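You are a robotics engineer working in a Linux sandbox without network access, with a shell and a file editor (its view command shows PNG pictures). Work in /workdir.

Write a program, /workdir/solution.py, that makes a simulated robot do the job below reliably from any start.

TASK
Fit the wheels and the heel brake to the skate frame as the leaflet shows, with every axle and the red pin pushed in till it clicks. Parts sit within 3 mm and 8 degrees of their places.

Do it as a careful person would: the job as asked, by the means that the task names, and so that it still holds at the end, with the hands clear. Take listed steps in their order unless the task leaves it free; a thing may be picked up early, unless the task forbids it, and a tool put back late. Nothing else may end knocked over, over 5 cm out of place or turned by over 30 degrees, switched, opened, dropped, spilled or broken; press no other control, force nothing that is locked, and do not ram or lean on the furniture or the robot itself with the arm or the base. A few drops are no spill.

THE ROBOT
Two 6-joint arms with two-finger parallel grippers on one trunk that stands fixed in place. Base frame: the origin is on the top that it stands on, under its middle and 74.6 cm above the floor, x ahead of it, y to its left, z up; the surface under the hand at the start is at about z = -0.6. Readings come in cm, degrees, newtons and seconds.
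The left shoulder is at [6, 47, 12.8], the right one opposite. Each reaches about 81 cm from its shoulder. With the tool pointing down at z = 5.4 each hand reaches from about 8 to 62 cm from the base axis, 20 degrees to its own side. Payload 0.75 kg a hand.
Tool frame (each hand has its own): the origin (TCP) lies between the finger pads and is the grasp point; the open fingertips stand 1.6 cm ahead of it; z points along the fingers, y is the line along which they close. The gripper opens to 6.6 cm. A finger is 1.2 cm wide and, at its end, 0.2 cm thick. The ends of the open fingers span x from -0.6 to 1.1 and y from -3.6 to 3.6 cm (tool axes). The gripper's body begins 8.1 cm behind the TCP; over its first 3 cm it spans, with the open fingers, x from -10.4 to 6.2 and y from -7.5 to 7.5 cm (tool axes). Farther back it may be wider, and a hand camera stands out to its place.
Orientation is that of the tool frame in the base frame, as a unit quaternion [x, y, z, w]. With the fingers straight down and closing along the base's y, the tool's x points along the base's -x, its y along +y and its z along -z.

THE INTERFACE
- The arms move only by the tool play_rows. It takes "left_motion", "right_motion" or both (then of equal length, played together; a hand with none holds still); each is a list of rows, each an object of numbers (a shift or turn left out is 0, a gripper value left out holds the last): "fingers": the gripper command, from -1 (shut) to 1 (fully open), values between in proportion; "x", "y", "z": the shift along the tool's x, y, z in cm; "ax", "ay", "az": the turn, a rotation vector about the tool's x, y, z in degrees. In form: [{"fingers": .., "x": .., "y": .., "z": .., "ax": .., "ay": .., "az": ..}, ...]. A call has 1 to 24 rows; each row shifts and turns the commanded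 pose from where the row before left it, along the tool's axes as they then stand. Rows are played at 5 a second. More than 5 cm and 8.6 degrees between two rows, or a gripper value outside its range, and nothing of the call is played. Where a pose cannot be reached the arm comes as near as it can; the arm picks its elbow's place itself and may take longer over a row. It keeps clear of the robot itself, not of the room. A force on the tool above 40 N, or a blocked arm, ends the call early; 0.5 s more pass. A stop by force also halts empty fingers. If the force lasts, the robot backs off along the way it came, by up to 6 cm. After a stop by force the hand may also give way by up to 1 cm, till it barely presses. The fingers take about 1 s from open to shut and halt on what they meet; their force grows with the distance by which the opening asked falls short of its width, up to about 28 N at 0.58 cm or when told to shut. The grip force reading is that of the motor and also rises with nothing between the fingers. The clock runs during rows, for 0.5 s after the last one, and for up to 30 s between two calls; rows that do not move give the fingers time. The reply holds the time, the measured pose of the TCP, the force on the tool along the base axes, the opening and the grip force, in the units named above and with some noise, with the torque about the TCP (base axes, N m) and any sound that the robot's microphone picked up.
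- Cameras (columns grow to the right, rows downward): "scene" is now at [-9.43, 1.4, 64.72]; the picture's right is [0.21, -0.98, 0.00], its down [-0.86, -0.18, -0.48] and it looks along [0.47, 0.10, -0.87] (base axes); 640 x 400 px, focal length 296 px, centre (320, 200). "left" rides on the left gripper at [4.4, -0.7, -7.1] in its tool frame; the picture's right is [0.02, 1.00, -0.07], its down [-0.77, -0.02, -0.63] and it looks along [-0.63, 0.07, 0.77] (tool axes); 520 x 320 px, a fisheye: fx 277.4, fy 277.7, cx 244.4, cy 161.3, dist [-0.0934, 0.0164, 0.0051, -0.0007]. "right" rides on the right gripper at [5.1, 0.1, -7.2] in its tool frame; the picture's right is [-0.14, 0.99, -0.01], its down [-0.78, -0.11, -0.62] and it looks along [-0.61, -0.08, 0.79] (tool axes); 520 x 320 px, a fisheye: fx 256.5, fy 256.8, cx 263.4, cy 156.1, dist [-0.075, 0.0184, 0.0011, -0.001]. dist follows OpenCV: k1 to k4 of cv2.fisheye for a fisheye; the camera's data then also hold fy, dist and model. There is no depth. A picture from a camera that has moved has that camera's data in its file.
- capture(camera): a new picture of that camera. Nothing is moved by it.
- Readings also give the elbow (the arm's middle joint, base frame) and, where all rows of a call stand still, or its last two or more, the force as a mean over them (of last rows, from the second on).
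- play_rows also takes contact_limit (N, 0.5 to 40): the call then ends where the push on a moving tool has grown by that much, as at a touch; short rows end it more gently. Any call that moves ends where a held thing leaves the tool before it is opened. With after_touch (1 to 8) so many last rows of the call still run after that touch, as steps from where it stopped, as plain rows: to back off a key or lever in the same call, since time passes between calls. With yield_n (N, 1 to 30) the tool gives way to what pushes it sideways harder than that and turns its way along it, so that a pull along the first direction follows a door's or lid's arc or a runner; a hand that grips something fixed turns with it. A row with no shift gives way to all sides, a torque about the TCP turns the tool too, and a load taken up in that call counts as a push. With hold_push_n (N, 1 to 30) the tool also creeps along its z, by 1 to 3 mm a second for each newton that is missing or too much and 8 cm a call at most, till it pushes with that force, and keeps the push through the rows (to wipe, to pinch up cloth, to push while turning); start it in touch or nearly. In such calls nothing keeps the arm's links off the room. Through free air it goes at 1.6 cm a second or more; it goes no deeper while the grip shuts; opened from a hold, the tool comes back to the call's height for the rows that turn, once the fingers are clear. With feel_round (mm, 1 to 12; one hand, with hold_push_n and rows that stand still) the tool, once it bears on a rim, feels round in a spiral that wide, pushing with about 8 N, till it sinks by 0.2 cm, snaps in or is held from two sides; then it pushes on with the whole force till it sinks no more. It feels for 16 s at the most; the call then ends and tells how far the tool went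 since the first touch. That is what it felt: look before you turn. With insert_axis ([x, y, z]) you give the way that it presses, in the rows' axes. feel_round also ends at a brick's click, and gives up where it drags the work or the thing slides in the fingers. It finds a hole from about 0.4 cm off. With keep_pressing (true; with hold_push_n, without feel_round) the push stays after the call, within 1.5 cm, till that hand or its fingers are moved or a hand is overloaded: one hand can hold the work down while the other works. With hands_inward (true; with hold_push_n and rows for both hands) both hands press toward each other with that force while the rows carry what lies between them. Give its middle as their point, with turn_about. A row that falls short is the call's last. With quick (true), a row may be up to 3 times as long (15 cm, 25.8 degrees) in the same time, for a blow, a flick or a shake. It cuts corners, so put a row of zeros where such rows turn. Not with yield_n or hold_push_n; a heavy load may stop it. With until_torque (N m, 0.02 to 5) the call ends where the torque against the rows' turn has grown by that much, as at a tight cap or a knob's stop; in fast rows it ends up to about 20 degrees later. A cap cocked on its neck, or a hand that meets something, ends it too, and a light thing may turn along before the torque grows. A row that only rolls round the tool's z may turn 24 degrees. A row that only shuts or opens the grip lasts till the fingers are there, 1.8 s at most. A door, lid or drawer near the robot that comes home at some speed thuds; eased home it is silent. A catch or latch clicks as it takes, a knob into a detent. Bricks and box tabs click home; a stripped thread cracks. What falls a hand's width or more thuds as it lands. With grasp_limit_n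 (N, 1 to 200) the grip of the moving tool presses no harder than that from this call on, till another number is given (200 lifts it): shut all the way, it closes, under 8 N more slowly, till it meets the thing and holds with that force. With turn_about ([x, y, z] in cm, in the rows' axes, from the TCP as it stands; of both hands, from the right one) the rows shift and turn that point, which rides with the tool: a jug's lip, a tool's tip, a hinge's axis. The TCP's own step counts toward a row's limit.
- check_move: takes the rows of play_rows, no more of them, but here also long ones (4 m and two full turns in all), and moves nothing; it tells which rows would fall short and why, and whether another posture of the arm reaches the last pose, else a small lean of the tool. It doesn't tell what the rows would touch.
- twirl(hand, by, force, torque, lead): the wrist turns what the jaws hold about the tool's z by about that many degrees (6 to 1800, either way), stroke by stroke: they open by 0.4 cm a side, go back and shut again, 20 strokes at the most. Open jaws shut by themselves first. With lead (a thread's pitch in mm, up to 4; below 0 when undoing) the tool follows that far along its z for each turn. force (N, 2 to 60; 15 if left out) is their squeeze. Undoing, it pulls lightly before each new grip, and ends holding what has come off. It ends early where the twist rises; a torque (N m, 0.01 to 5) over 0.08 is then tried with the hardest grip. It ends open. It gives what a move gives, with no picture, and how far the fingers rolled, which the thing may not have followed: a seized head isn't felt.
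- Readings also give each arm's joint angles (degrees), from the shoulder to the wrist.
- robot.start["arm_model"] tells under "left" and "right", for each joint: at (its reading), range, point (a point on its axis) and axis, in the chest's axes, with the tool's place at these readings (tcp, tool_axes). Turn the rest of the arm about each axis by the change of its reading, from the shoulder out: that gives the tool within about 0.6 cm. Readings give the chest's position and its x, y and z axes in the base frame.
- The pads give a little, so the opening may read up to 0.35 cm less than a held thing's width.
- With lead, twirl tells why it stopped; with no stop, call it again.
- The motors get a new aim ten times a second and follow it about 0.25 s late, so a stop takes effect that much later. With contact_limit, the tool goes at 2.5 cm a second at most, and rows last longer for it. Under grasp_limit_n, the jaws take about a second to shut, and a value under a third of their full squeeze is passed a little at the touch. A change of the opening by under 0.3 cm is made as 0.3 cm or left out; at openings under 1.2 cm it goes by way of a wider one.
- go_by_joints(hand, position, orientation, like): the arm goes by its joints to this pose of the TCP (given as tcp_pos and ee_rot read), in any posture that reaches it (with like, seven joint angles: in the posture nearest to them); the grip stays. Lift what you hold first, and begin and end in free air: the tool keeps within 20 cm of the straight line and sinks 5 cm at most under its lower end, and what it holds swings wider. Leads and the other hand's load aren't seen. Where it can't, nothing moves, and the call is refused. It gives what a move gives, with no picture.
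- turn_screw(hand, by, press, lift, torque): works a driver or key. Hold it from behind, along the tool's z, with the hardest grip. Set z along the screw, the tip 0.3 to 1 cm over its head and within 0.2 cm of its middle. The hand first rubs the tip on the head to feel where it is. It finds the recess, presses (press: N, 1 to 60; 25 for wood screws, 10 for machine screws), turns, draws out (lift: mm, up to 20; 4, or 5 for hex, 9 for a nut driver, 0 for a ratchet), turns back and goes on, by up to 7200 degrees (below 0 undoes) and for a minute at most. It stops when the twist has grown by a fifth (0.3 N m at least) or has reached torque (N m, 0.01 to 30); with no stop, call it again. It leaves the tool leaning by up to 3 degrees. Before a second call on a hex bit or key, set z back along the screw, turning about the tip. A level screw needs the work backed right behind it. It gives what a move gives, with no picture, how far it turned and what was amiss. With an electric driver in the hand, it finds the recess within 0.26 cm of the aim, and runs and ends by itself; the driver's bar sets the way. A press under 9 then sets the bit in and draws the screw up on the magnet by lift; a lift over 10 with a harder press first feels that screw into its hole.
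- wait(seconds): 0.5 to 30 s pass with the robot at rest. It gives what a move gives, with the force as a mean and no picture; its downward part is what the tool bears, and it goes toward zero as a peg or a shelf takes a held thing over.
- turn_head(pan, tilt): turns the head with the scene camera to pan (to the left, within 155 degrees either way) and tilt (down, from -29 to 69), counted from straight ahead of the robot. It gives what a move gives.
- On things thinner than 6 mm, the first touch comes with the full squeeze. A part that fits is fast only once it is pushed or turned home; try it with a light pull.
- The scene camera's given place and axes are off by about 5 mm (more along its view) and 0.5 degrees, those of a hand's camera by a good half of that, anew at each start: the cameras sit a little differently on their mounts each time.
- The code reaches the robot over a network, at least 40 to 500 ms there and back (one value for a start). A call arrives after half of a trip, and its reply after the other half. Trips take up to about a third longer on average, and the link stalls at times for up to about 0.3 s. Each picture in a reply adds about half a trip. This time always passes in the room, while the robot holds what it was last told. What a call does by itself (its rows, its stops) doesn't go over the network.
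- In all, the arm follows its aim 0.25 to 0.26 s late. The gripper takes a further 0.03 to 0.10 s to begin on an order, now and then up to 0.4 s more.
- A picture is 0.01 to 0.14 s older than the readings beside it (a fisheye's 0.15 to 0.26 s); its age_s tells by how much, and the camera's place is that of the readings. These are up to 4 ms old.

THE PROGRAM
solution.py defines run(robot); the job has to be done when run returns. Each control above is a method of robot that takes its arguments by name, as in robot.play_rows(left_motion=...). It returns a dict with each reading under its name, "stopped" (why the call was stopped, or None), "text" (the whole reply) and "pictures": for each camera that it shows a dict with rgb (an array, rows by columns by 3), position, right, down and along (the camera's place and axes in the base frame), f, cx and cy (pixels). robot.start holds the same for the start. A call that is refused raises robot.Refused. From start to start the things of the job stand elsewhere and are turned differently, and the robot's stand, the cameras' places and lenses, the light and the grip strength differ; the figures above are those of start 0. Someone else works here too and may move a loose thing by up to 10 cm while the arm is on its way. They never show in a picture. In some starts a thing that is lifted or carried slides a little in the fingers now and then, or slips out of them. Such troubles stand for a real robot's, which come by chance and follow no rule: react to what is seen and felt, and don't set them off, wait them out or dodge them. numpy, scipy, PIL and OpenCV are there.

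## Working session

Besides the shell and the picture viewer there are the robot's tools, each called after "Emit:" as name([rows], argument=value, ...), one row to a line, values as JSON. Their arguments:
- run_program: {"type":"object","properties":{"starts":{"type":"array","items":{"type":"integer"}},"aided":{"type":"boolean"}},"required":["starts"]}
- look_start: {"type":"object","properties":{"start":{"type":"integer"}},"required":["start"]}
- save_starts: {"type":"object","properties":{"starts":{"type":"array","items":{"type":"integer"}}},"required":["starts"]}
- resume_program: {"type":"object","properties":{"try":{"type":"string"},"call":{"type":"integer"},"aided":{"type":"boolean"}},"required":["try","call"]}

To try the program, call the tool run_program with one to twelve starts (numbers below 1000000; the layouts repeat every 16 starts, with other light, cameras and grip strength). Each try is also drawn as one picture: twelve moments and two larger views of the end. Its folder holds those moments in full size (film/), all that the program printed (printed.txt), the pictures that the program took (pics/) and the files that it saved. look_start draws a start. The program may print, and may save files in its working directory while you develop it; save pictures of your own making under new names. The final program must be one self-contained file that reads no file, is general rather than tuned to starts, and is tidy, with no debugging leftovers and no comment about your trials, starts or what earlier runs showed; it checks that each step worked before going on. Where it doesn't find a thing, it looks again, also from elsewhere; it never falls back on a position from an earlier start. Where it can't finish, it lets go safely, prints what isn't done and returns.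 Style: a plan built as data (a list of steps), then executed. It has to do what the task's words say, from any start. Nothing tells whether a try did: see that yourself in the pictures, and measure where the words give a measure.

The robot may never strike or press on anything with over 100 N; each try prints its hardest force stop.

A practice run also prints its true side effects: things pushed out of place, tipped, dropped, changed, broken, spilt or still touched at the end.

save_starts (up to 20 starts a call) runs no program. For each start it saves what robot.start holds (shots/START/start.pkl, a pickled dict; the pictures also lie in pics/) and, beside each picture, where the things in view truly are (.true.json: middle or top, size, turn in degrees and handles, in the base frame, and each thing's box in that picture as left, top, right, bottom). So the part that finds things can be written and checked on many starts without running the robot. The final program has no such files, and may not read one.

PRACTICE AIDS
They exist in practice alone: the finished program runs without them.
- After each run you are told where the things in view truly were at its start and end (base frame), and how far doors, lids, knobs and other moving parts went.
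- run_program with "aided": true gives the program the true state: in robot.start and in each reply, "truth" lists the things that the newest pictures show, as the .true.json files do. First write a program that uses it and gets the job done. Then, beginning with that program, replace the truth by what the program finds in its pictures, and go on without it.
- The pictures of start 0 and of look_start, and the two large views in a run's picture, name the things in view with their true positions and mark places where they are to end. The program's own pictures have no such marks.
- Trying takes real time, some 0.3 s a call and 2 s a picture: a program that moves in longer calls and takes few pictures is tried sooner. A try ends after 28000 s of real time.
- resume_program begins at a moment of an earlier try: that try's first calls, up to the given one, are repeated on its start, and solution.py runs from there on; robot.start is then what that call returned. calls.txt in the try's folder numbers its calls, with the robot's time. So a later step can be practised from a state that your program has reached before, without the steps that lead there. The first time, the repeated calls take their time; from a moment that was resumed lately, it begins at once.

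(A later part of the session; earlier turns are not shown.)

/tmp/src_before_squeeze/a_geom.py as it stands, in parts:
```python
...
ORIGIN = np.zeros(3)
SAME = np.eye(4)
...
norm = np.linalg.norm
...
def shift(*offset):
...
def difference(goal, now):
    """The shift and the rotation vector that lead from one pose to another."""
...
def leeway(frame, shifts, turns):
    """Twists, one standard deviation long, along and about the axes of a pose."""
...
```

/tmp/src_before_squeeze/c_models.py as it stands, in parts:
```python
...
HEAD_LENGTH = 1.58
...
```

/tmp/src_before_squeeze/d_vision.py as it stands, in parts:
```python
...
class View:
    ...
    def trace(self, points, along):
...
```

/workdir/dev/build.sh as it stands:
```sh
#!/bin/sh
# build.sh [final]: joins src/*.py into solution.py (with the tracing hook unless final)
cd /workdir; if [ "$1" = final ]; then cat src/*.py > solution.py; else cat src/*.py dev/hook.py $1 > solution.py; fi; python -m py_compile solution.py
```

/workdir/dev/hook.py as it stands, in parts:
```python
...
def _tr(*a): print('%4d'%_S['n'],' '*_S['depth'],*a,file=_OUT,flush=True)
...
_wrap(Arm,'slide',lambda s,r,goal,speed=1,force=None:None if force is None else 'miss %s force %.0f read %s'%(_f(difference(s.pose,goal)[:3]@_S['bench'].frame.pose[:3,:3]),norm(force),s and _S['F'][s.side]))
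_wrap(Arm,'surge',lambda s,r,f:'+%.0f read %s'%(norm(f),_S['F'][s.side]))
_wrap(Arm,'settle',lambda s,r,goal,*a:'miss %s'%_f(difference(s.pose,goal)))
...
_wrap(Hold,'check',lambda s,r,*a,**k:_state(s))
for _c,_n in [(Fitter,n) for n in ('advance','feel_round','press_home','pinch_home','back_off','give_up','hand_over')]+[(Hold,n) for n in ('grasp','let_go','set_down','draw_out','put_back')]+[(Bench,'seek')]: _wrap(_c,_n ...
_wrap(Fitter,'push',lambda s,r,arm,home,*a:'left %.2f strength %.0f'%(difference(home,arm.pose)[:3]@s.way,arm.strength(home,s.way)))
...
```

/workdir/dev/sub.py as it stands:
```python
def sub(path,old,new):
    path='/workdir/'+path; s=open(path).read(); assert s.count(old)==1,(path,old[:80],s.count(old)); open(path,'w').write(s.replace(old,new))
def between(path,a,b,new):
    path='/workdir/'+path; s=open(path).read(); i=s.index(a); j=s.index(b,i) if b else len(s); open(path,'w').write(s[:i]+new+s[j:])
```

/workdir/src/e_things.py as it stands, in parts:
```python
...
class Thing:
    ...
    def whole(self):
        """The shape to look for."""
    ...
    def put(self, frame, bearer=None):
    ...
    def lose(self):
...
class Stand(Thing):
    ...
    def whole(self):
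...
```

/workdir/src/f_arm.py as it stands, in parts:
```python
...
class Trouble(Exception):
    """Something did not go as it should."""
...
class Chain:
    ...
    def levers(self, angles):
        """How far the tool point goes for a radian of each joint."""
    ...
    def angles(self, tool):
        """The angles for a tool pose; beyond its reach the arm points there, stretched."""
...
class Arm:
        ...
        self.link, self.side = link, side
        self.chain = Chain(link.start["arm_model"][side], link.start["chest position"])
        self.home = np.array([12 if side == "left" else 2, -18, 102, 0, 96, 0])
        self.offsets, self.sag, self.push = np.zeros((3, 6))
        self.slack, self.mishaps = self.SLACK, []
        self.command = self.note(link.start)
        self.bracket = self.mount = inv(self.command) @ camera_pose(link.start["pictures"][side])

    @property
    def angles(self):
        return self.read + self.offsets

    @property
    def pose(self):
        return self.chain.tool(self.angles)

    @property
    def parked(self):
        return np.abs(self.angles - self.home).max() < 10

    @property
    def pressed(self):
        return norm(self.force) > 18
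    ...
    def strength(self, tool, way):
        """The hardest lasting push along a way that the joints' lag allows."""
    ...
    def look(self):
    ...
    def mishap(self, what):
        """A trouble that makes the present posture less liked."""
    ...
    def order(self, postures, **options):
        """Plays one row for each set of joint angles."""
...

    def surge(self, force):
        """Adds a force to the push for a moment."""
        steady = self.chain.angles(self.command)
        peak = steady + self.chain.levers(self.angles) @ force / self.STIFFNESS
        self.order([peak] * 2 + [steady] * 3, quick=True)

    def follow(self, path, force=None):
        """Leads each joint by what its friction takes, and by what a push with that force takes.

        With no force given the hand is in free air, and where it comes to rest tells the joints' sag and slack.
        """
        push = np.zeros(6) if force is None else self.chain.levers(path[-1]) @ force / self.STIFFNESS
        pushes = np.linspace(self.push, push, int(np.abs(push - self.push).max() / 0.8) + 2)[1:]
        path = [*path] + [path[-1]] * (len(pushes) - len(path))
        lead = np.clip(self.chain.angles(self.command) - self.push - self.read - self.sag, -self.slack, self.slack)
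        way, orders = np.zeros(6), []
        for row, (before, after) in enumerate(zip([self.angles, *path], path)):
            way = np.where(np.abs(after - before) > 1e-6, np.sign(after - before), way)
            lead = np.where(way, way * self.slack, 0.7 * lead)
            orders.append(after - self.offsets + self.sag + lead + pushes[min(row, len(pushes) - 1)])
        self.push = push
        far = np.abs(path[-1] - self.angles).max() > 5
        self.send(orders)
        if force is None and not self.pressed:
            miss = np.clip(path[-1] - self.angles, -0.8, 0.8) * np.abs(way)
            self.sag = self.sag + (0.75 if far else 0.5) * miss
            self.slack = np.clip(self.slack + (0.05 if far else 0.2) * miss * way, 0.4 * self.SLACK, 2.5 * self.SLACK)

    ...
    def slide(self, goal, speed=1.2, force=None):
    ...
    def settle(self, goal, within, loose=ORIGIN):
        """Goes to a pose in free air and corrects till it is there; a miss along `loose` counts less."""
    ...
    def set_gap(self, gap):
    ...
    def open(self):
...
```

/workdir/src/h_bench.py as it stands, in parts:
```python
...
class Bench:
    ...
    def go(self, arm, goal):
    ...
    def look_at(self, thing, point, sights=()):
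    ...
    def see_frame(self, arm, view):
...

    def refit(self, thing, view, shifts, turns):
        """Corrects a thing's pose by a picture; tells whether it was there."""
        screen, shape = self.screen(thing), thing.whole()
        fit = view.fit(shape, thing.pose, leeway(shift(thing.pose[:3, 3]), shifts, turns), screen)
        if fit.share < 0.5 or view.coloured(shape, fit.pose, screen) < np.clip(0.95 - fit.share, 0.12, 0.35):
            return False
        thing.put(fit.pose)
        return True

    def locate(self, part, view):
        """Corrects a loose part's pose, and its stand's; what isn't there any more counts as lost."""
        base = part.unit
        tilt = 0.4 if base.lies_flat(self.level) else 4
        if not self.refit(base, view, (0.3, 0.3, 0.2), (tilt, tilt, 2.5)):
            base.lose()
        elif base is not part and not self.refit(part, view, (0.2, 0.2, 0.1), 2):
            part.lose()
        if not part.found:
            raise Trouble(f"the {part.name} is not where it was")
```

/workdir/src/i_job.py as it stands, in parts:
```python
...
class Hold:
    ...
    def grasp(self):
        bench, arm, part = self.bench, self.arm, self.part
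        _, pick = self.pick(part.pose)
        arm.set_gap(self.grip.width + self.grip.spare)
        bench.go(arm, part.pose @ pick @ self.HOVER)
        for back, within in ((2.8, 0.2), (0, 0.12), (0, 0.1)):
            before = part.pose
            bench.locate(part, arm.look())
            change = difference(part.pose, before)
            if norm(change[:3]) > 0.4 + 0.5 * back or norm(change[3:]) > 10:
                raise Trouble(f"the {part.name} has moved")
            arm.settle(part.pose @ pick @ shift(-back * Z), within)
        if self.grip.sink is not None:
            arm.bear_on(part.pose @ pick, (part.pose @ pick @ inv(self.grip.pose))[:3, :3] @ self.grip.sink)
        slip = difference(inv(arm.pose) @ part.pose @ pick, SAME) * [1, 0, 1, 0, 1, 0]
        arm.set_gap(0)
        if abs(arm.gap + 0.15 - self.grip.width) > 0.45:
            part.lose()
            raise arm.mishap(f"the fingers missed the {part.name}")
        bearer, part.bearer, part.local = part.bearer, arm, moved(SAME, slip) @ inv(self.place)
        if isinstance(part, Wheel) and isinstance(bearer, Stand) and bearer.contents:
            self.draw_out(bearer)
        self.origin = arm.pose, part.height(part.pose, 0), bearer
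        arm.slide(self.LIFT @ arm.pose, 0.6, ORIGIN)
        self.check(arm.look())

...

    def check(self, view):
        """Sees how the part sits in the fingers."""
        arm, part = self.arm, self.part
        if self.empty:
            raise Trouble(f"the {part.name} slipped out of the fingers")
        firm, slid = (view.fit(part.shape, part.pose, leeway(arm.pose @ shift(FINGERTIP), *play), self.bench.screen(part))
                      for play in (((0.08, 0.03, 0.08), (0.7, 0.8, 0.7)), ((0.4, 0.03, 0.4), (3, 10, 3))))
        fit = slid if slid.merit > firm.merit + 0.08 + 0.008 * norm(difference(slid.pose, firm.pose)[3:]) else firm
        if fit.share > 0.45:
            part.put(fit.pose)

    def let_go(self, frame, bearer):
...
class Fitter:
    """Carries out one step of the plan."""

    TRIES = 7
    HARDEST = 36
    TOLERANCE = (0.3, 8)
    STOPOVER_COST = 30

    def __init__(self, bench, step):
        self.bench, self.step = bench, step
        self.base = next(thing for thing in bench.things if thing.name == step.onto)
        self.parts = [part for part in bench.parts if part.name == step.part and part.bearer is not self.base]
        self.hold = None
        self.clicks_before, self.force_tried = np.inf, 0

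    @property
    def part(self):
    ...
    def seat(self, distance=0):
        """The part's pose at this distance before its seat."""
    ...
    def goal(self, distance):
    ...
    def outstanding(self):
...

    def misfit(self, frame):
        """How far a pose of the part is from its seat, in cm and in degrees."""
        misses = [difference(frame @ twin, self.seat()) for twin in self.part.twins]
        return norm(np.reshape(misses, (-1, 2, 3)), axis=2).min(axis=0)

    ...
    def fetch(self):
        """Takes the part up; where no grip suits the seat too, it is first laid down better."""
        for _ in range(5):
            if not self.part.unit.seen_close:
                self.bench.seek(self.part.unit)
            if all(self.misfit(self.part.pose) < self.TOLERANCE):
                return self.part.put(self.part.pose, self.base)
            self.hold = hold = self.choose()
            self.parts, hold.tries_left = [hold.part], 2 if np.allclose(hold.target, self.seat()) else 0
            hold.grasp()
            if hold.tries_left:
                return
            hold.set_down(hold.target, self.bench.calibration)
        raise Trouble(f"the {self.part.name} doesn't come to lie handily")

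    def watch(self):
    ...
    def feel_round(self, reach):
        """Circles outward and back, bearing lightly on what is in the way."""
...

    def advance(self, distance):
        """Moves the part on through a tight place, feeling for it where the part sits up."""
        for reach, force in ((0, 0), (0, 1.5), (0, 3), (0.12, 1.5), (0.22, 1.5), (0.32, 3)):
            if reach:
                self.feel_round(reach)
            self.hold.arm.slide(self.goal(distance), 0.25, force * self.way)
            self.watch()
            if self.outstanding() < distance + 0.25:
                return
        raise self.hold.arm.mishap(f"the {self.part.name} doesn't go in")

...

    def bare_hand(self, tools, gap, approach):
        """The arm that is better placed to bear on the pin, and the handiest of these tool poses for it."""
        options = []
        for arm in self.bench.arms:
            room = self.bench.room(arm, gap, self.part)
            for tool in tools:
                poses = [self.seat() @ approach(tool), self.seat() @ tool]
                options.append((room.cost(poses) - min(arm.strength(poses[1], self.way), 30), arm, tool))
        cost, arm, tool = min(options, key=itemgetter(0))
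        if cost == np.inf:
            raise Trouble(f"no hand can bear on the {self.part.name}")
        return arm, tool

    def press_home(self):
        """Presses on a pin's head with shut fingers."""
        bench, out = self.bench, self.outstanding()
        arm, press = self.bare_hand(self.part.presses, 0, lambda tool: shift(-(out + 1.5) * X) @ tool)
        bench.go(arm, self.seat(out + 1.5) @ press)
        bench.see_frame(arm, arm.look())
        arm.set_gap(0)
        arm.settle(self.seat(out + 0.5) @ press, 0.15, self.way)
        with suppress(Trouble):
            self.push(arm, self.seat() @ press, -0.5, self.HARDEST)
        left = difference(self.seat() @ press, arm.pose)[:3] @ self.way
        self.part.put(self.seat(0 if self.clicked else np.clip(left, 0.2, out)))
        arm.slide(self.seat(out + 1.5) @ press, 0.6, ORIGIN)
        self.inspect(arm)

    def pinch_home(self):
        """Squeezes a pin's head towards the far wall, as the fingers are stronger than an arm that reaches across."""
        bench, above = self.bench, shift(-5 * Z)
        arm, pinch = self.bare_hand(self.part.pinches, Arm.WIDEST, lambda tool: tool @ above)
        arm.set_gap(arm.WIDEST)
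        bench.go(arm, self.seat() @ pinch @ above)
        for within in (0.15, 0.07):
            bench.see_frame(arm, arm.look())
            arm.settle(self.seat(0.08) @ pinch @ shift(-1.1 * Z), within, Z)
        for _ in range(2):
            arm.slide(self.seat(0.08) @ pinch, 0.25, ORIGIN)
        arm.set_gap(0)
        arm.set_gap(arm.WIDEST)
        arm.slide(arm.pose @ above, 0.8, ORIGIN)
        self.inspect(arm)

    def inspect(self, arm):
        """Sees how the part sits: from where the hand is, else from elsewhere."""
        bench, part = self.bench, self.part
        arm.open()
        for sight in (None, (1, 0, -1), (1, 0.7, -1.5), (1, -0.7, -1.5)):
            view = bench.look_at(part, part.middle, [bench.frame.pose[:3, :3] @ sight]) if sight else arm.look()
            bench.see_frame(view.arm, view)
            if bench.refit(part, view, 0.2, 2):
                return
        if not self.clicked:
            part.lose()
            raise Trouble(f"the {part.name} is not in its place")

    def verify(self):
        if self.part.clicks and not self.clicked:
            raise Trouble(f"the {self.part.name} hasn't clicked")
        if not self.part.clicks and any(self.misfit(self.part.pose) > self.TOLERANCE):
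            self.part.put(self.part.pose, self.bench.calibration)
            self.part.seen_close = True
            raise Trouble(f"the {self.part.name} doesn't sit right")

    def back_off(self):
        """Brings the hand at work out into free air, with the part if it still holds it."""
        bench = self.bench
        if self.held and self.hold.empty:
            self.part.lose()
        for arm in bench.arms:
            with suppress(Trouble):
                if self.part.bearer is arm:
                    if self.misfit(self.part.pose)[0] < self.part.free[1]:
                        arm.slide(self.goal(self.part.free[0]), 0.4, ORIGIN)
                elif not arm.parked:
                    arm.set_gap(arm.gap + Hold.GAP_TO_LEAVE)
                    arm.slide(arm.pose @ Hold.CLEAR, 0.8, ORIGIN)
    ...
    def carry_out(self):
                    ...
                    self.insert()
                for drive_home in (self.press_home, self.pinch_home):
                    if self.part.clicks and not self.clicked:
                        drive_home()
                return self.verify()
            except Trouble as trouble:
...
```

Emit:
run_program(starts=[34,32], aided=true)

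```text
start 34: the program ran to its end; ended at 545 s after 321 calls; force stops 0; side effects: none; picture: runs/035_start34/film.png
truly, at the start (base frame, cm): white wheel middle [47.8, 18.5, 3.7], turned 58.0 degrees; orange wheel middle [42.2, 22.2, 3.9], turned -122.0 degrees; orange wheel middle [52.7, 26.2, 3.9], turned 58.0 degrees; white wheel middle [47.0, 29.9, 3.7], turned 58.0 degrees; brake holder middle [29.2, -24.9, 1.4], turned -138.0 degrees; brake pad middle [27.5, -36.7, 1.4], turned -106.0 degrees; gold axle middle [12.6, -7.9, 1.5], turned -108.0 degrees; gold axle middle [11.4, -11.7, 1.5], turned -108.0 degrees; gold axle middle [10.1, -15.5, 1.5], turned -108.0 degrees; black axle middle [9.2, -19.4, 1.5], turned -108.0 degrees; red pin middle [8.0, -23.2, 1.4], turned -108.0 degrees; skate leaflet middle [51.8, -11.7, 12.8], turned -114.0 degrees; wheel rack middle [47.4, 24.2, 0.8], turned -122.0 degrees; axle rest middle [9.9, -15.4, 0.6], turned -108.0 degrees
truly, at the end (base frame, cm): white wheel middle [47.8, 18.5, 3.7], turned 59.0 degrees; orange wheel middle [42.1, 22.2, 3.9], turned -122.0 degrees; orange wheel middle [52.6, 26.3, 3.9], turned 58.0 degrees; white wheel middle [28.9, -9.3, 6.1], turned -103.0 degrees; brake holder middle [28.0, -13.0, 6.0], turned -103.0 degrees; brake pad middle [27.4, -15.6, 7.6], turned -103.0 degrees; gold axle middle [12.6, -8.1, 1.5], turned -108.0 degrees; gold axle middle [11.3, -11.9, 1.5], turned -108.0 degrees; gold axle middle [10.1, -15.6, 1.5], turned -108.0 degrees; black axle middle [28.2, -9.1, 6.1], turned -103.0 degrees; red pin middle [26.7, -15.5, 6.8], turned -103.0 degrees; axle rest middle [9.9, -15.6, 0.6], turned -108.0 degrees; wheel rack middle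 [47.4, 24.2, 0.8], turned -122.0 degrees
Done: white wheel into place 4
Done: brake holder onto the heel
Done: black axle through the holder and wheel 4
Done: brake pad into the holder
Done: red pin through the holder and the pad

start 32: the program ran to its end; ended at 834 s after 406 calls; force stops 0; side effects: none; picture: runs/035_start32/film.png
truly, at the start (base frame, cm): white wheel middle [38.5, 29.1, 3.6], turned 81.0 degrees; orange wheel middle [31.8, 30.2, 3.8], turned 81.0 degrees; orange wheel middle [40.0, 38.3, 3.8], turned -100.0 degrees; white wheel middle [33.3, 39.4, 3.6], turned 81.0 degrees; brake holder middle [31.6, -16.8, 1.2], turned -91.0 degrees; brake pad middle [42.0, -26.9, 1.3], turned -109.0 degrees; gold axle middle [22.4, -7.1, 1.4], turned -90.0 degrees; gold axle middle [22.4, -11.1, 1.4], turned -90.0 degrees; gold axle middle [22.4, -15.1, 1.4], turned -90.0 degrees; black axle middle [22.8, -19.1, 1.4], turned -90.0 degrees; red pin middle [22.8, -23.1, 1.3], turned -90.0 degrees; axle rest middle [22.2, -15.1, 0.4], turned -90.0 degrees; wheel rack middle [35.9, 34.3, 0.7], turned -99.0 degrees; skate leaflet middle [61.5, 5.3, 12.7], turned -75.0 degrees
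truly, at the end (base frame, cm): white wheel middle [29.5, -2.1, 6.0], turned 99.0 degrees; orange wheel middle [31.7, 30.2, 3.8], turned 80.0 degrees; orange wheel middle [40.0, 38.3, 3.8], turned -101.0 degrees; white wheel middle [33.3, 39.4, 3.6], turned 80.0 degrees; brake holder middle [30.1, -5.9, 5.8], turned -80.0 degrees; brake pad middle [30.6, -8.5, 7.5], turned -80.0 degrees; gold axle middle [22.4, -7.4, 1.4], turned -90.0 degrees; gold axle middle [22.4, -11.4, 1.4], turned -90.0 degrees; gold axle middle [22.4, -15.4, 1.4], turned -90.0 degrees; black axle middle [28.7, -2.2, 6.0], turned -81.0 degrees; red pin middle [28.2, -9.0, 6.6], turned -79.0 degrees; wheel rack middle [35.8, 34.3, 0.7], turned -100.0 degrees; axle rest middle [22.1, -15.4, 0.4], turned -90.0 degrees
Done: white wheel into place 4
Done: brake holder onto the heel
Done: black axle through the holder and wheel 4
Done: brake pad into the holder
red pin through the holder and the pad: the red pin is not in its place; trying again
Stopped: can't find the red pin. Not done: red pin through the holder and the pad
```

```bash
cd /workdir && grep -hE "dt |!!|inspect|surge" runs/035_start3[42]/trace.txt | sed 's/  */ /g' | cut -c1-300
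```

```text
 53 inspect: at 0.00 0.07 -0.02 -0.20 0.34 -0.53 est-true -0.22 0.25 -0.06 yaw -0.1 tilt 90/90
 91 inspect: at 0.05 0.10 -0.05 0.12 0.01 0.09 est-true -0.27 0.28 0.09 yaw -0.6 tilt 90/90
 129 inspect: at -0.82 -0.02 -0.13 -0.00 0.01 0.17 est-true -0.23 0.22 -0.08 yaw -0.5 tilt 91/90
 144 !! heard: snap
 144 surge: +2 read [-18.62, 2.0, -0.65]
 148 inspect: at 0.00 0.02 0.02 0.00 0.29 -0.01 est-true -0.18 0.28 0.03 yaw 0.3 tilt 90/90
 184 inspect: at -0.06 -0.07 0.10 -0.09 -0.27 -0.46 est-true -0.36 0.34 -0.06 yaw -0.2 tilt 90/89
 217 inspect: at -2.07 0.11 -0.10 0.00 0.39 -0.10 est-true -0.28 0.29 0.03 yaw 0.2 tilt 91/90
 233 dt lat (0, 0) 1.99 10:3.0:1.97 11:3.2:1.96 12:3.2:1.94 13:3.5:1.93 14:3.9:1.91 15:3.9:1.86 16:3.6:1.51 yz [0.93 0.15] F [-15.66 -2.21 -1.89]
 241 dt lat (4, 0) 1.73 10:2.4:1.70 11:2.6:1.70 12:2.8:1.67 13:3.0:1.67 14:1.7:0.27 yz [-0.52 -0.78] F [-3.56 1.8 -0.01]
 258 dt lat (-4, 0) 0.79 10:4.3:0.73 11:4.5:0.72 12:4.8:0.72 13:5.1:0.71 14:5.4:0.70 15:5.6:0.69 16:6.0:0.70 17:6.3:0.69 18:6.4:0.66 19:6.7:0.65 20:6.9:0.62 yz [-0.49 -0.52] F [-18.33 13.05 2.2 ]
 272 dt lat (0, 3) 1.44 10:2.4:1.44 11:2.6:1.43 12:2.7:1.42 13:2.9:1.40 14:0.4:-1.03 yz [ 1.03 -0.6 ] F [-1.26 -2.14 -2.69]
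 289 dt lat (0, -3) -0.25 10:4.1:-0.25 11:4.3:-0.27 12:4.5:-0.30 13:4.6:-0.33 14:4.9:-0.34 15:5.1:-0.42 16:5.4:-0.42 17:5.6:-0.56 yz [-0.63 -0.39] F [-15.81 5.55 2.46]
 298 dt lat (8, 0) -0.54 10:2.8:-0.56 11:2.9:-0.65 12:3.0:-0.75 13:3.0:-0.85 yz [-0.62 -0.59] F [-8.37 0.86 -0.01]
 304 dt lat (0, 0) -0.27 10:4.4:-0.33 11:4.5:-0.45 12:4.6:-0.54 yz [-0.54 -0.6 ] F [-7.41 9.23 1.83]
 50 inspect: at -0.01 0.05 0.00 -0.03 -0.02 -0.04 est-true 0.67 -0.15 0.11 yaw -0.4 tilt 90/90
 82 inspect: at 0.06 0.13 -0.04 0.00 -0.25 0.22 est-true 0.49 -0.18 0.02 yaw -0.4 tilt 90/89
 122 inspect: at -0.63 -0.03 -0.14 0.01 0.67 0.10 est-true 0.57 -0.27 0.05 yaw -0.5 tilt 91/90
 137 surge: +3 read [-19.12, 2.98, -1.5]
 139 !! heard: snap
 139 surge: +5 read [-16.17, 10.93, -1.48]
 143 inspect: at 0.01 0.03 0.01 0.01 0.50 -0.15 est-true 0.52 -0.28 0.21 yaw -0.7 tilt 90/90
 176 inspect: at 0.04 -0.02 0.09 -0.60 0.02 -0.18 est-true 0.43 -0.21 0.13 yaw -0.9 tilt 90/89
 211 inspect: at -2.16 -0.05 -0.12 -0.02 -0.55 0.81 est-true 0.40 -0.23 0.23 yaw 0.2 tilt 90/89
 236 dt lat (0, 0) 2.12 10:3.1:2.09 11:3.4:2.09 12:3.6:2.08 13:3.9:2.11 14:3.9:2.05 15:4.4:2.05 16:4.7:2.02 17:4.9:2.03 18:5.0:1.98 19:5.2:1.96 20:5.4:1.90 21:5.9:1.89 22:6.2:1.90 23:4.9:0.91 yz [0.78 0.46] F [-18.24 3.09 0.58]
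 250 dt lat (4, 0) 1.10 10:2.9:1.08 11:3.1:1.09 12:3.3:1.08 13:3.6:1.09 14:3.9:1.08 15:4.2:1.07 16:4.4:1.06 17:4.7:1.06 18:5.0:1.05 19:5.3:1.04 20:5.3:0.84 yz [-0.53 0.04] F [-17.71 -0.81 -2.1 ]
 260 dt lat (-4, 0) 0.85 10:3.1:0.83 11:3.2:0.82 12:3.6:0.81 13:3.8:0.78 14:3.8:0.61 15:4.2:0.57 yz [0.75 0.58] F [-15.04 3.05 1.08]
 272 dt lat (0, 3) 0.78 10:3.0:0.77 11:3.2:0.76 12:3.5:0.75 13:3.8:0.74 14:4.1:0.74 15:4.4:0.74 16:4.7:0.73 17:4.8:0.73 18:5.2:0.73 19:5.0:0.42 yz [0.01 0.21] F [-18.13 2.18 -1.82]
 284 dt lat (0, -3) 0.42 10:2.9:0.40 11:3.2:0.40 12:3.2:0.37 13:3.7:0.38 14:3.9:0.37 15:4.2:0.36 16:4.3:0.34 17:4.6:0.33 18:5.0:0.32 19:4.6:-0.06 yz [0.65 0.56] F [-17.39 0.42 1.09]
 289 dt lat (8, 0) 0.21 10:2.4:0.17 11:0.5:-1.45 yz [-0.71 -0.67] F [-1.48 0.57 -0.4 ]
 296 dt lat (0, 0) -1.06 10:2.9:-1.31 yz [-0.62 -0.41] F [-6.05 13.08 5.31]
 300 inspect: at -0.29 -0.07 -0.11 -0.00 -0.47 0.70 est-true 0.33 -0.33 0.21 yaw -1.9 tilt 91/90
 317 !! heard: snap
 320 inspect: at -0.13 0.04 -0.07 0.00 -0.25 -0.01 est-true 0.38 -0.26 0.26 yaw -0.7 tilt 90/90
```

```bash
cd /workdir && cat > dev/x_press.py <<'EOF'
_plan=make_plan
def make_plan(): return [_plan()[i] for i in (0,7,8,9,10)]
_push=Fitter.push
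def _push2(s,arm,home,short,hardest):
    if s.part.name!='red pin' or short>0: return _push(s,arm,home,short,hardest)
    R=s.seat()[:3,:3]; left=lambda: difference(home,arm.pose)[:3]@R
    arm.slide(shift((0.7-left()[0])*s.way)@home,0.25,ORIGIN)
    for run_up in (0,0.5,1,1,1.5,1.5,2,2,3,3,3):
        if s.clicked: break
        arm.slide(shift((0.2-left()[0])*s.way)@home,0.25,5*s.way); l0=left()
        steady=arm.chain.angles(arm.command); unit_=arm.chain.levers(arm.angles)@s.way/arm.STIFFNESS
        back=steady-6*unit_; back[0]-=np.degrees(run_up/(arm.chain.levers(arm.angles)[0]@s.way))
        arm.order([back]*3+[steady+7*unit_]*2+[steady]*2,quick=True)
        _tr('dt',run_up,l0,left())
    _push(s,arm,home,short,hardest)
Fitter.push=_push2
EOF
dev/build.sh dev/x_press.py
```

```text
(no output)
```

Emit:
run_program(starts=[34,35], aided=true)

```text
start 34: the program ran to its end; ended at 463 s after 258 calls; force stops 0; side effects: none; picture: runs/036_start34/film.png
truly, at the start (base frame, cm): white wheel middle [47.8, 18.5, 3.7], turned 58.0 degrees; orange wheel middle [42.2, 22.2, 3.9], turned -122.0 degrees; orange wheel middle [52.7, 26.2, 3.9], turned 58.0 degrees; white wheel middle [47.0, 29.9, 3.7], turned 58.0 degrees; brake holder middle [29.2, -24.9, 1.4], turned -138.0 degrees; brake pad middle [27.5, -36.7, 1.4], turned -106.0 degrees; gold axle middle [12.6, -7.9, 1.5], turned -108.0 degrees; gold axle middle [11.4, -11.7, 1.5], turned -108.0 degrees; gold axle middle [10.1, -15.5, 1.5], turned -108.0 degrees; black axle middle [9.2, -19.4, 1.5], turned -108.0 degrees; red pin middle [8.0, -23.2, 1.4], turned -108.0 degrees; skate leaflet middle [51.8, -11.7, 12.8], turned -114.0 degrees; wheel rack middle [47.4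, 24.2, 0.8], turned -122.0 degrees; axle rest middle [9.9, -15.4, 0.6], turned -108.0 degrees
truly, at the end (base frame, cm): white wheel middle [47.8, 18.5, 3.7], turned 59.0 degrees; orange wheel middle [42.1, 22.2, 3.9], turned -122.0 degrees; orange wheel middle [52.7, 26.3, 3.9], turned 58.0 degrees; white wheel middle [28.9, -9.3, 6.1], turned -103.0 degrees; brake holder middle [28.0, -13.1, 6.0], turned -102.0 degrees; brake pad middle [27.4, -15.7, 7.6], turned -102.0 degrees; gold axle middle [12.5, -8.2, 1.5], turned -107.0 degrees; gold axle middle [11.3, -12.0, 1.5], turned -107.0 degrees; gold axle middle [10.1, -15.8, 1.5], turned -108.0 degrees; black axle middle [28.2, -9.1, 6.1], turned -103.0 degrees; red pin middle [26.7, -15.6, 6.8], turned -102.0 degrees; axle rest middle [9.9, -15.7, 0.6], turned -108.0 degrees; wheel rack middle [47.4, 24.2, 0.8], turned -122.0 degrees
Done: white wheel into place 4
Done: brake holder onto the heel
Done: black axle through the holder and wheel 4
Done: brake pad into the holder
Done: red pin through the holder and the pad

start 35: the program ran to its end; ended at 599 s after 289 calls; force stops 0; side effects: none; picture: runs/036_start35/film.png
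truly, at the start (base frame, cm): white wheel middle [26.7, 52.8, 4.2], turned 119.0 degrees; orange wheel middle [20.8, 49.4, 4.4], turned 119.0 degrees; orange wheel middle [22.3, 60.8, 4.4], turned 119.0 degrees; white wheel middle [16.3, 57.6, 4.2], turned 119.0 degrees; brake holder middle [35.8, -9.1, 1.8], turned -78.0 degrees; brake pad middle [46.9, -2.2, 1.9], turned -63.0 degrees; gold axle middle [19.8, -20.2, 2.0], turned -96.0 degrees; gold axle middle [20.6, -8.3, 2.0], turned -96.0 degrees; gold axle middle [19.8, -16.2, 2.0], turned -96.0 degrees; black axle middle [20.2, -12.2, 2.0], turned -96.0 degrees; red pin middle [19.4, -24.2, 1.9], turned -96.0 degrees; skate leaflet middle [44.1, 23.7, 13.3], turned -85.0 degrees; axle rest middle [19.6, -16.2, 1.0], turned -96.0 degrees; wheel rack middle [21.5, 55.2, 1.3], turned -61.0 degrees
truly, at the end (base frame, cm): white wheel middle [30.2, 9.9, 6.6], turned 102.0 degrees; orange wheel middle [20.7, 49.4, 4.4], turned 119.0 degrees; orange wheel middle [22.2, 60.7, 4.4], turned 119.0 degrees; white wheel middle [16.2, 57.5, 4.2], turned 119.0 degrees; brake holder middle [31.0, 6.0, 6.4], turned -78.0 degrees; brake pad middle [31.6, 3.4, 8.1], turned -78.0 degrees; gold axle middle [19.8, -20.4, 2.0], turned -96.0 degrees; gold axle middle [20.6, -8.4, 2.0], turned -96.0 degrees; gold axle middle [19.8, -16.3, 2.0], turned -96.0 degrees; black axle middle [29.5, 9.7, 6.6], turned -78.0 degrees; red pin middle [30.9, 3.3, 7.3], turned -78.0 degrees; wheel rack middle [21.4, 55.2, 1.3], turned -61.0 degrees; skate leaflet middle [44.1, 23.7, 13.3], turned -85.0 degrees; axle rest middle [19.6, -16.3, 1.0], turned -96.0 degrees
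white wheel into place 4: stopped in row 8 (left hand): the held thing left the tool; the commanded pose is now the measured one; trying again
Done: white wheel into place 4
Done: brake holder onto the heel
Done: black axle through the holder and wheel 4
Done: brake pad into the holder
Done: red pin through the holder and the pad
```

```bash
cd /workdir && for s in 34 35; do awk '/==== red/{p=1} p' runs/036_start$s/trace.txt | grep -hE "dt |!!|inspect|surge"  | sed 's/  */ /g' | cut -c1-100; done
```

```text
 216 inspect: at -2.16 0.02 -0.08 0.01 -0.95 -0.23 est-true 0.39 -0.30 0.21 yaw -0.8 tilt 90/89
 223 dt 0 [ 2.12 0.04 -0.02] [2.09 0.18 0.21]
 225 dt 0.5 [2.11 0.08 0.11] [ 2.09 -0.08 -0.15]
 227 dt 1 [ 2.1 0. -0.04] [ 2.07 -0. 0. ]
 229 dt 1 [2.08 0.03 0.03] [2.07 0.18 0.26]
 231 dt 1.5 [2.06 0.05 0.07] [2.05 0.08 0.03]
 233 dt 1.5 [2.05 0.01 0.03] [ 2.03 -0. 0.03]
 235 dt 2 [2.01 0.16 0.11] [1.95 0.21 0.19]
 237 dt 2 [1.95 0.1 0.04] [ 1.94 -0.09 0.05]
 239 dt 3 [1.94 0.01 0.03] [1.81 0.21 0.05]
 241 dt 3 [1.81 0.04 0.05] [ 1.7 -0.23 0.06]
 243 dt 3 [ 1.71 -0.04 0.08] [1.55 0.2 0.04]
 253 !! heard: snap
 257 inspect: at -0.10 -0.06 -0.05 0.01 -0.51 0.56 est-true 0.36 -0.26 0.22 yaw -1.0 tilt 91/90
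 248 inspect: at -2.08 0.07 -0.11 -0.02 0.41 -0.59 est-true 0.62 -0.04 -0.10 yaw -0.4 tilt 91/90
 256 dt 0 [ 2.11 -0.22 0.06] [ 2.08 -0.15 0. ]
 258 dt 0.5 [ 2.08 -0.24 0.01] [ 2.09 -0.06 0.32]
 260 dt 1 [ 2.08 -0.08 0.07] [ 2.05 -0.23 -0.19]
 262 dt 1 [ 2.09 -0.12 -0.04] [1.88 0.19 0.46]
 264 dt 1.5 [1.9 0.11 0.44] [ 1.93 -0.56 -0.15]
 266 dt 1.5 [ 1.94 -0.08 0.05] [ 1.82 -0.07 -0.02]
 268 dt 2 [ 1.83 -0.22 0.31] [ 1.65 -0.22 0.21]
 270 dt 2 [ 1.63 -0.11 0.27] [1.42 0.19 0.22]
 272 dt 3 [ 1.44 -0.06 0.1 ] [ 1.03 -0.08 0.09]
 274 dt 3 [ 1.02 -0.12 0.24] [0.57 0.14 0.22]
 276 dt 3 [ 0.56 -0.04 0.35] [0.15 0.32 0.28]
 283 !! heard: snap
 287 inspect: at -0.05 -0.01 0.02 0.00 -0.37 -0.10 est-true 0.52 -0.06 -0.04 yaw 0.1 tilt 91/89
```

```bash
cd /workdir
cat > /tmp/e.py <<'EOF'
import sys; sys.path.insert(0,'dev')
from sub import *
between('src/f_arm.py','    def surge(self, force):','    def follow(','''    def surge(self, way, extra):
        """Adds to the push for a moment; for more than the motors can add, it takes a short run-up."""
        steady, give = self.chain.angles(self.command), self.chain.levers(self.angles) @ way / self.STIFFNESS
        run_up = [steady - self.push - (extra - 3) * give] * 3 if extra > 6.5 else []
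        self.order(run_up + [steady + min(extra, 5.5) * give] * 2 + [steady] * 3, quick=True)

''')
between('src/h_bench.py','    def refit(','    def locate(','''    def refit(self, thing, view, shifts, turns, guesses=None):
        """Corrects a thing's pose by a picture; tells whether it was there."""
        screen, shape = self.screen(thing), thing.whole()
        fits = [view.fit(shape, guess, leeway(shift(guess[:3, 3]), shifts, turns), screen) for guess in guesses or [thing.pose]]
        coloured, fit = max(((view.coloured(shape, fit.pose, screen), fit) for fit in fits),
                            key=lambda entry: entry[0] + entry[1].merit)
        if fit.share < 0.5 or coloured < np.clip(0.95 - fit.share, 0.12, 0.35):
            return False
        thing.put(fit.pose)
        return True

''')
between('src/i_job.py','    def advance(self, distance):','    def bare_hand(','''    def enter(self):
        """Brings the part to the mouth of its seat; where it lands beside that, it is aimed anew against the miss."""
        arm, part, aim = self.hold.arm, self.part, ORIGIN
        for _ in range(4):
            arm.settle(self.goal(part.free[1]), 0.07, self.way)
            arm.slide(shift(aim) @ self.goal(part.tight[0]), 0.25, ORIGIN)
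            self.watch()
            miss = difference(self.seat(self.outstanding()), part.pose)[:3]
            if self.outstanding() < part.tight[0] + 0.35 or norm(miss) < 0.13:
                return
            aim = 0.7 * aim + 0.5 * miss

    def advance(self, distance):
        """Moves the part on through a tight place, feeling for it where the part sits up."""
        attempts = [(0, 0), (0, 1.5), (0, 3), (0.12, 1.5), (0.22, 1.5), (0.32, 3)]
        while self.outstanding() > distance + 0.25:
            if not attempts or self.hold.askew:
                raise self.hold.arm.mishap(f"the {self.part.name} doesn't go in")
            reach, force = attempts.pop(0)
            if reach:
                self.feel_round(reach)
            self.hold.arm.slide(self.goal(distance), 0.25, force * self.way)
            self.watch()

    def push(self, arm, home, short, hardest):
        """Pushes the tool towards a pose till it is that short of it or the part clicks; harder where it stalls."""
        force, left, lasting = 0, difference(home, arm.pose)[:3] @ self.way, arm.strength(home, self.way)
        while left > short and force <= min(hardest, lasting + (13 if left > self.PINCHABLE else 4)) and not self.clicked:
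            stride = 0.5 if force < 5 else 0.25
            arm.slide(shift((stride - left) * self.way) @ home, 0.25, min(force, lasting) * self.way)
            if force > lasting + 1 and not self.clicked:
                with suppress(Trouble):
                    arm.surge(self.way, force - lasting)
            before, left = left, difference(home, arm.pose)[:3] @ self.way
            force += 2.5 * (before - left < 0.6 * stride)
        arm.slide(arm.pose, force=ORIGIN)

    def insert(self):
        arm, part = self.hold.arm, self.part
        self.hold.tries_left -= 1
        self.bench.go(arm, self.goal(part.free[0]))
        self.watch()
        arm.settle(self.goal(part.free[1]), 0.15, self.way)
        self.watch()
        self.clicks_before = self.bench.link.clicks
        self.enter()
        for distance in part.tight:
            self.advance(distance)
        if part.clicks:
            self.push(arm, self.goal(0), 0.8, 10)
        self.hold.let_go(self.seat(self.outstanding() * part.clicks), self.base)
        self.inspect(arm)

''')
sub('src/i_job.py','''-0.5, self.HARDEST)
        left = difference(self.seat() @ press, arm.pose)[:3] @ self.way
        self.part.put(self.seat(0 if self.clicked else np.clip(left, 0.2, out)))
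''','''-0.5, 30)
''')
sub('src/i_job.py','''    HARDEST = 36
''','')
sub('src/i_job.py','''    TRIES = 7
''','''    TRIES = 9
''')
sub('src/i_job.py','''    STOPOVER_COST = 30
''','''    STOPOVER_COST = 30
    PINCHABLE = 0.3
''')
sub('src/i_job.py','''        self.hold = None
        self.clicks_before, self.force_tried = np.inf, 0
''','''        self.hold, self.clicks_before = None, np.inf
''')
sub('src/i_job.py','''        arm.set_gap(0)
        arm.set_gap(arm.WIDEST)
''','''        arm.set_gap(0)
        if -0.2 < arm.gap - HEAD_LENGTH + 2 * self.step.seat[0, 3] < 0.03:
            self.clicks_before = -np.inf
        arm.set_gap(arm.WIDEST)
''')
sub('src/i_job.py','''        """Squeezes a pin's head towards the far wall, as the fingers are stronger than an arm that reaches across."""
''','''        """Squeezes a pin's head towards the far wall, as the fingers are stronger than an arm that reaches across.

        A head that they feel flush with the near wall is past its click.
        """
''')
between('src/i_job.py','    def inspect(self, arm):','    def back_off(','''    def inspect(self, arm):
        """Sees how the part sits: from where the hand is, else from elsewhere."""
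        bench, part, seen = self.bench, self.part, False
        arm.open()
        for sight in (None, (0.5, 0, -1), (1, 0.7, -1.5), (1, -0.7, -1.5)):
            view = bench.look_at(part, part.middle, [bench.frame.pose[:3, :3] @ sight]) if sight else arm.look()
            bench.see_frame(view.arm, view)
            guesses = [self.seat(distance) for distance in np.arange(0, 3.3, 0.4)] if part.clicks else None
            seen |= bench.refit(part, view, (0.2, 0.12, 0.12) if part.clicks else 0.2, 2, guesses)
            if seen and (self.seated or not self.clicked):
                return
        if not seen and self.clicked:
            part.put(self.seat())
        elif not seen:
            part.lose()
            raise Trouble(f"the {part.name} is not in its place")

    def verify(self):
        if self.part.clicks and not (self.clicked and self.seated):
            self.clicks_before = self.bench.link.clicks
            raise Trouble(f"the {self.part.name} hasn't clicked home")
        if not self.seated:
            self.part.put(self.part.pose, self.bench.calibration)
            self.part.seen_close = True
            raise Trouble(f"the {self.part.name} doesn't sit right")

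''')
sub('src/i_job.py','''                for drive_home in (self.press_home, self.pinch_home):
                    if self.part.clicks and not self.clicked:
                        drive_home()
''','''                if self.part.clicks and not self.clicked:
                    self.press_home()
                    if not self.clicked and self.outstanding() < self.PINCHABLE:
                        self.pinch_home()
''')
sub('src/i_job.py','''            if all(self.misfit(self.part.pose) < self.TOLERANCE):
''','''            if self.seated:
''')
sub('src/i_job.py','''    def misfit(self, frame):
        """How far a pose of the part is from its seat, in cm and in degrees."""
        misses = [difference(frame @ twin, self.seat()) for twin in self.part.twins]
''','''    def misfit(self):
        """How far the part is from its seat, in cm and in degrees."""
        misses = [difference(self.part.pose @ twin, self.seat()) for twin in self.part.twins]
''')
sub('src/i_job.py','self.misfit(self.part.pose)[0]','self.misfit()[0]')
sub('src/i_job.py','''    @property
    def way(self):
''','''    @property
    def seated(self):
        return all(self.misfit() < self.TOLERANCE)

    @property
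    def way(self):
''')
sub('src/i_job.py','''    def check(self, view):
''','''    @property
    def askew(self):
        return norm(difference(self.part.local @ self.place, SAME)[3:]) > 14

    def check(self, view):
''')
sub('dev/hook.py',"lambda s,r,f:'+%.0f read %s'%(norm(f),","lambda s,r,w,f:'+%.0f read %s'%(f,")
sub('dev/hook.py',"('advance','feel_round'","('enter','advance','feel_round'")
EOF
python /tmp/e.py; dev/build.sh; for r in runs/02[5-9]_* runs/030*; do grep -A3 "advance" $r/trace.txt | grep -o "xx"; awk '/advance/{a=1} /let_go|TROUBLE/{a=0} a && /check:/{print}' $r/trace.txt | sed 's/.*hand//' | awk -v r=$r '{m=sqrt($4*$4+$5*$5+$6*$6); if (m>M) M=m} END{if (M>8) print r, M}'; done
```

```text
runs/025_start13 8.80737
runs/025_start6 8.95188
runs/027_start6 16.277
runs/029_start35 23.5416
```

```bash
cd /workdir && cat > /tmp/e.py <<'EOF'
import sys; sys.path.insert(0,'dev')
from sub import *
sub('src/i_job.py','''    @property
    def askew(self):
        return norm(difference(self.part.local @ self.place, SAME)[3:]) > 14

''','')
sub('src/i_job.py',' or self.hold.askew','')
EOF
python /tmp/e.py; dev/build.sh
cat > dev/ev.sh <<'EOF'
#!/bin/sh
# ev.sh RUN... : compact events per pin step
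for r in "$@"; do echo; echo "== $r"; grep -E "=====|pinch_home|heard|inspect:|TROUBLE|set_gap: 0.00 -> [56]|surge" /workdir/runs/$r/trace.txt | awk '/=====/{p=($0~/axle|pin/)} p' | sed 's/  */ /g; s/^ *[0-9]* //; s/carry_out ======== \([a-z]*\).*/#\1/; s/inspect: at \([^ ]*\).*/i\1/; s/pinch_home.*/P/; s/set_gap: 0.00 -> \([^ ]*\).*/g\1/; s/!! heard: \([a-z, ]*\).*/\1/; s/surge: \([^ ]*\).*/\1/; s/TROUBLE.*blocked.*/B/' | tr '\n' ' '; done; echo
EOF
chmod +x dev/ev.sh
```

```text
(no output)
```

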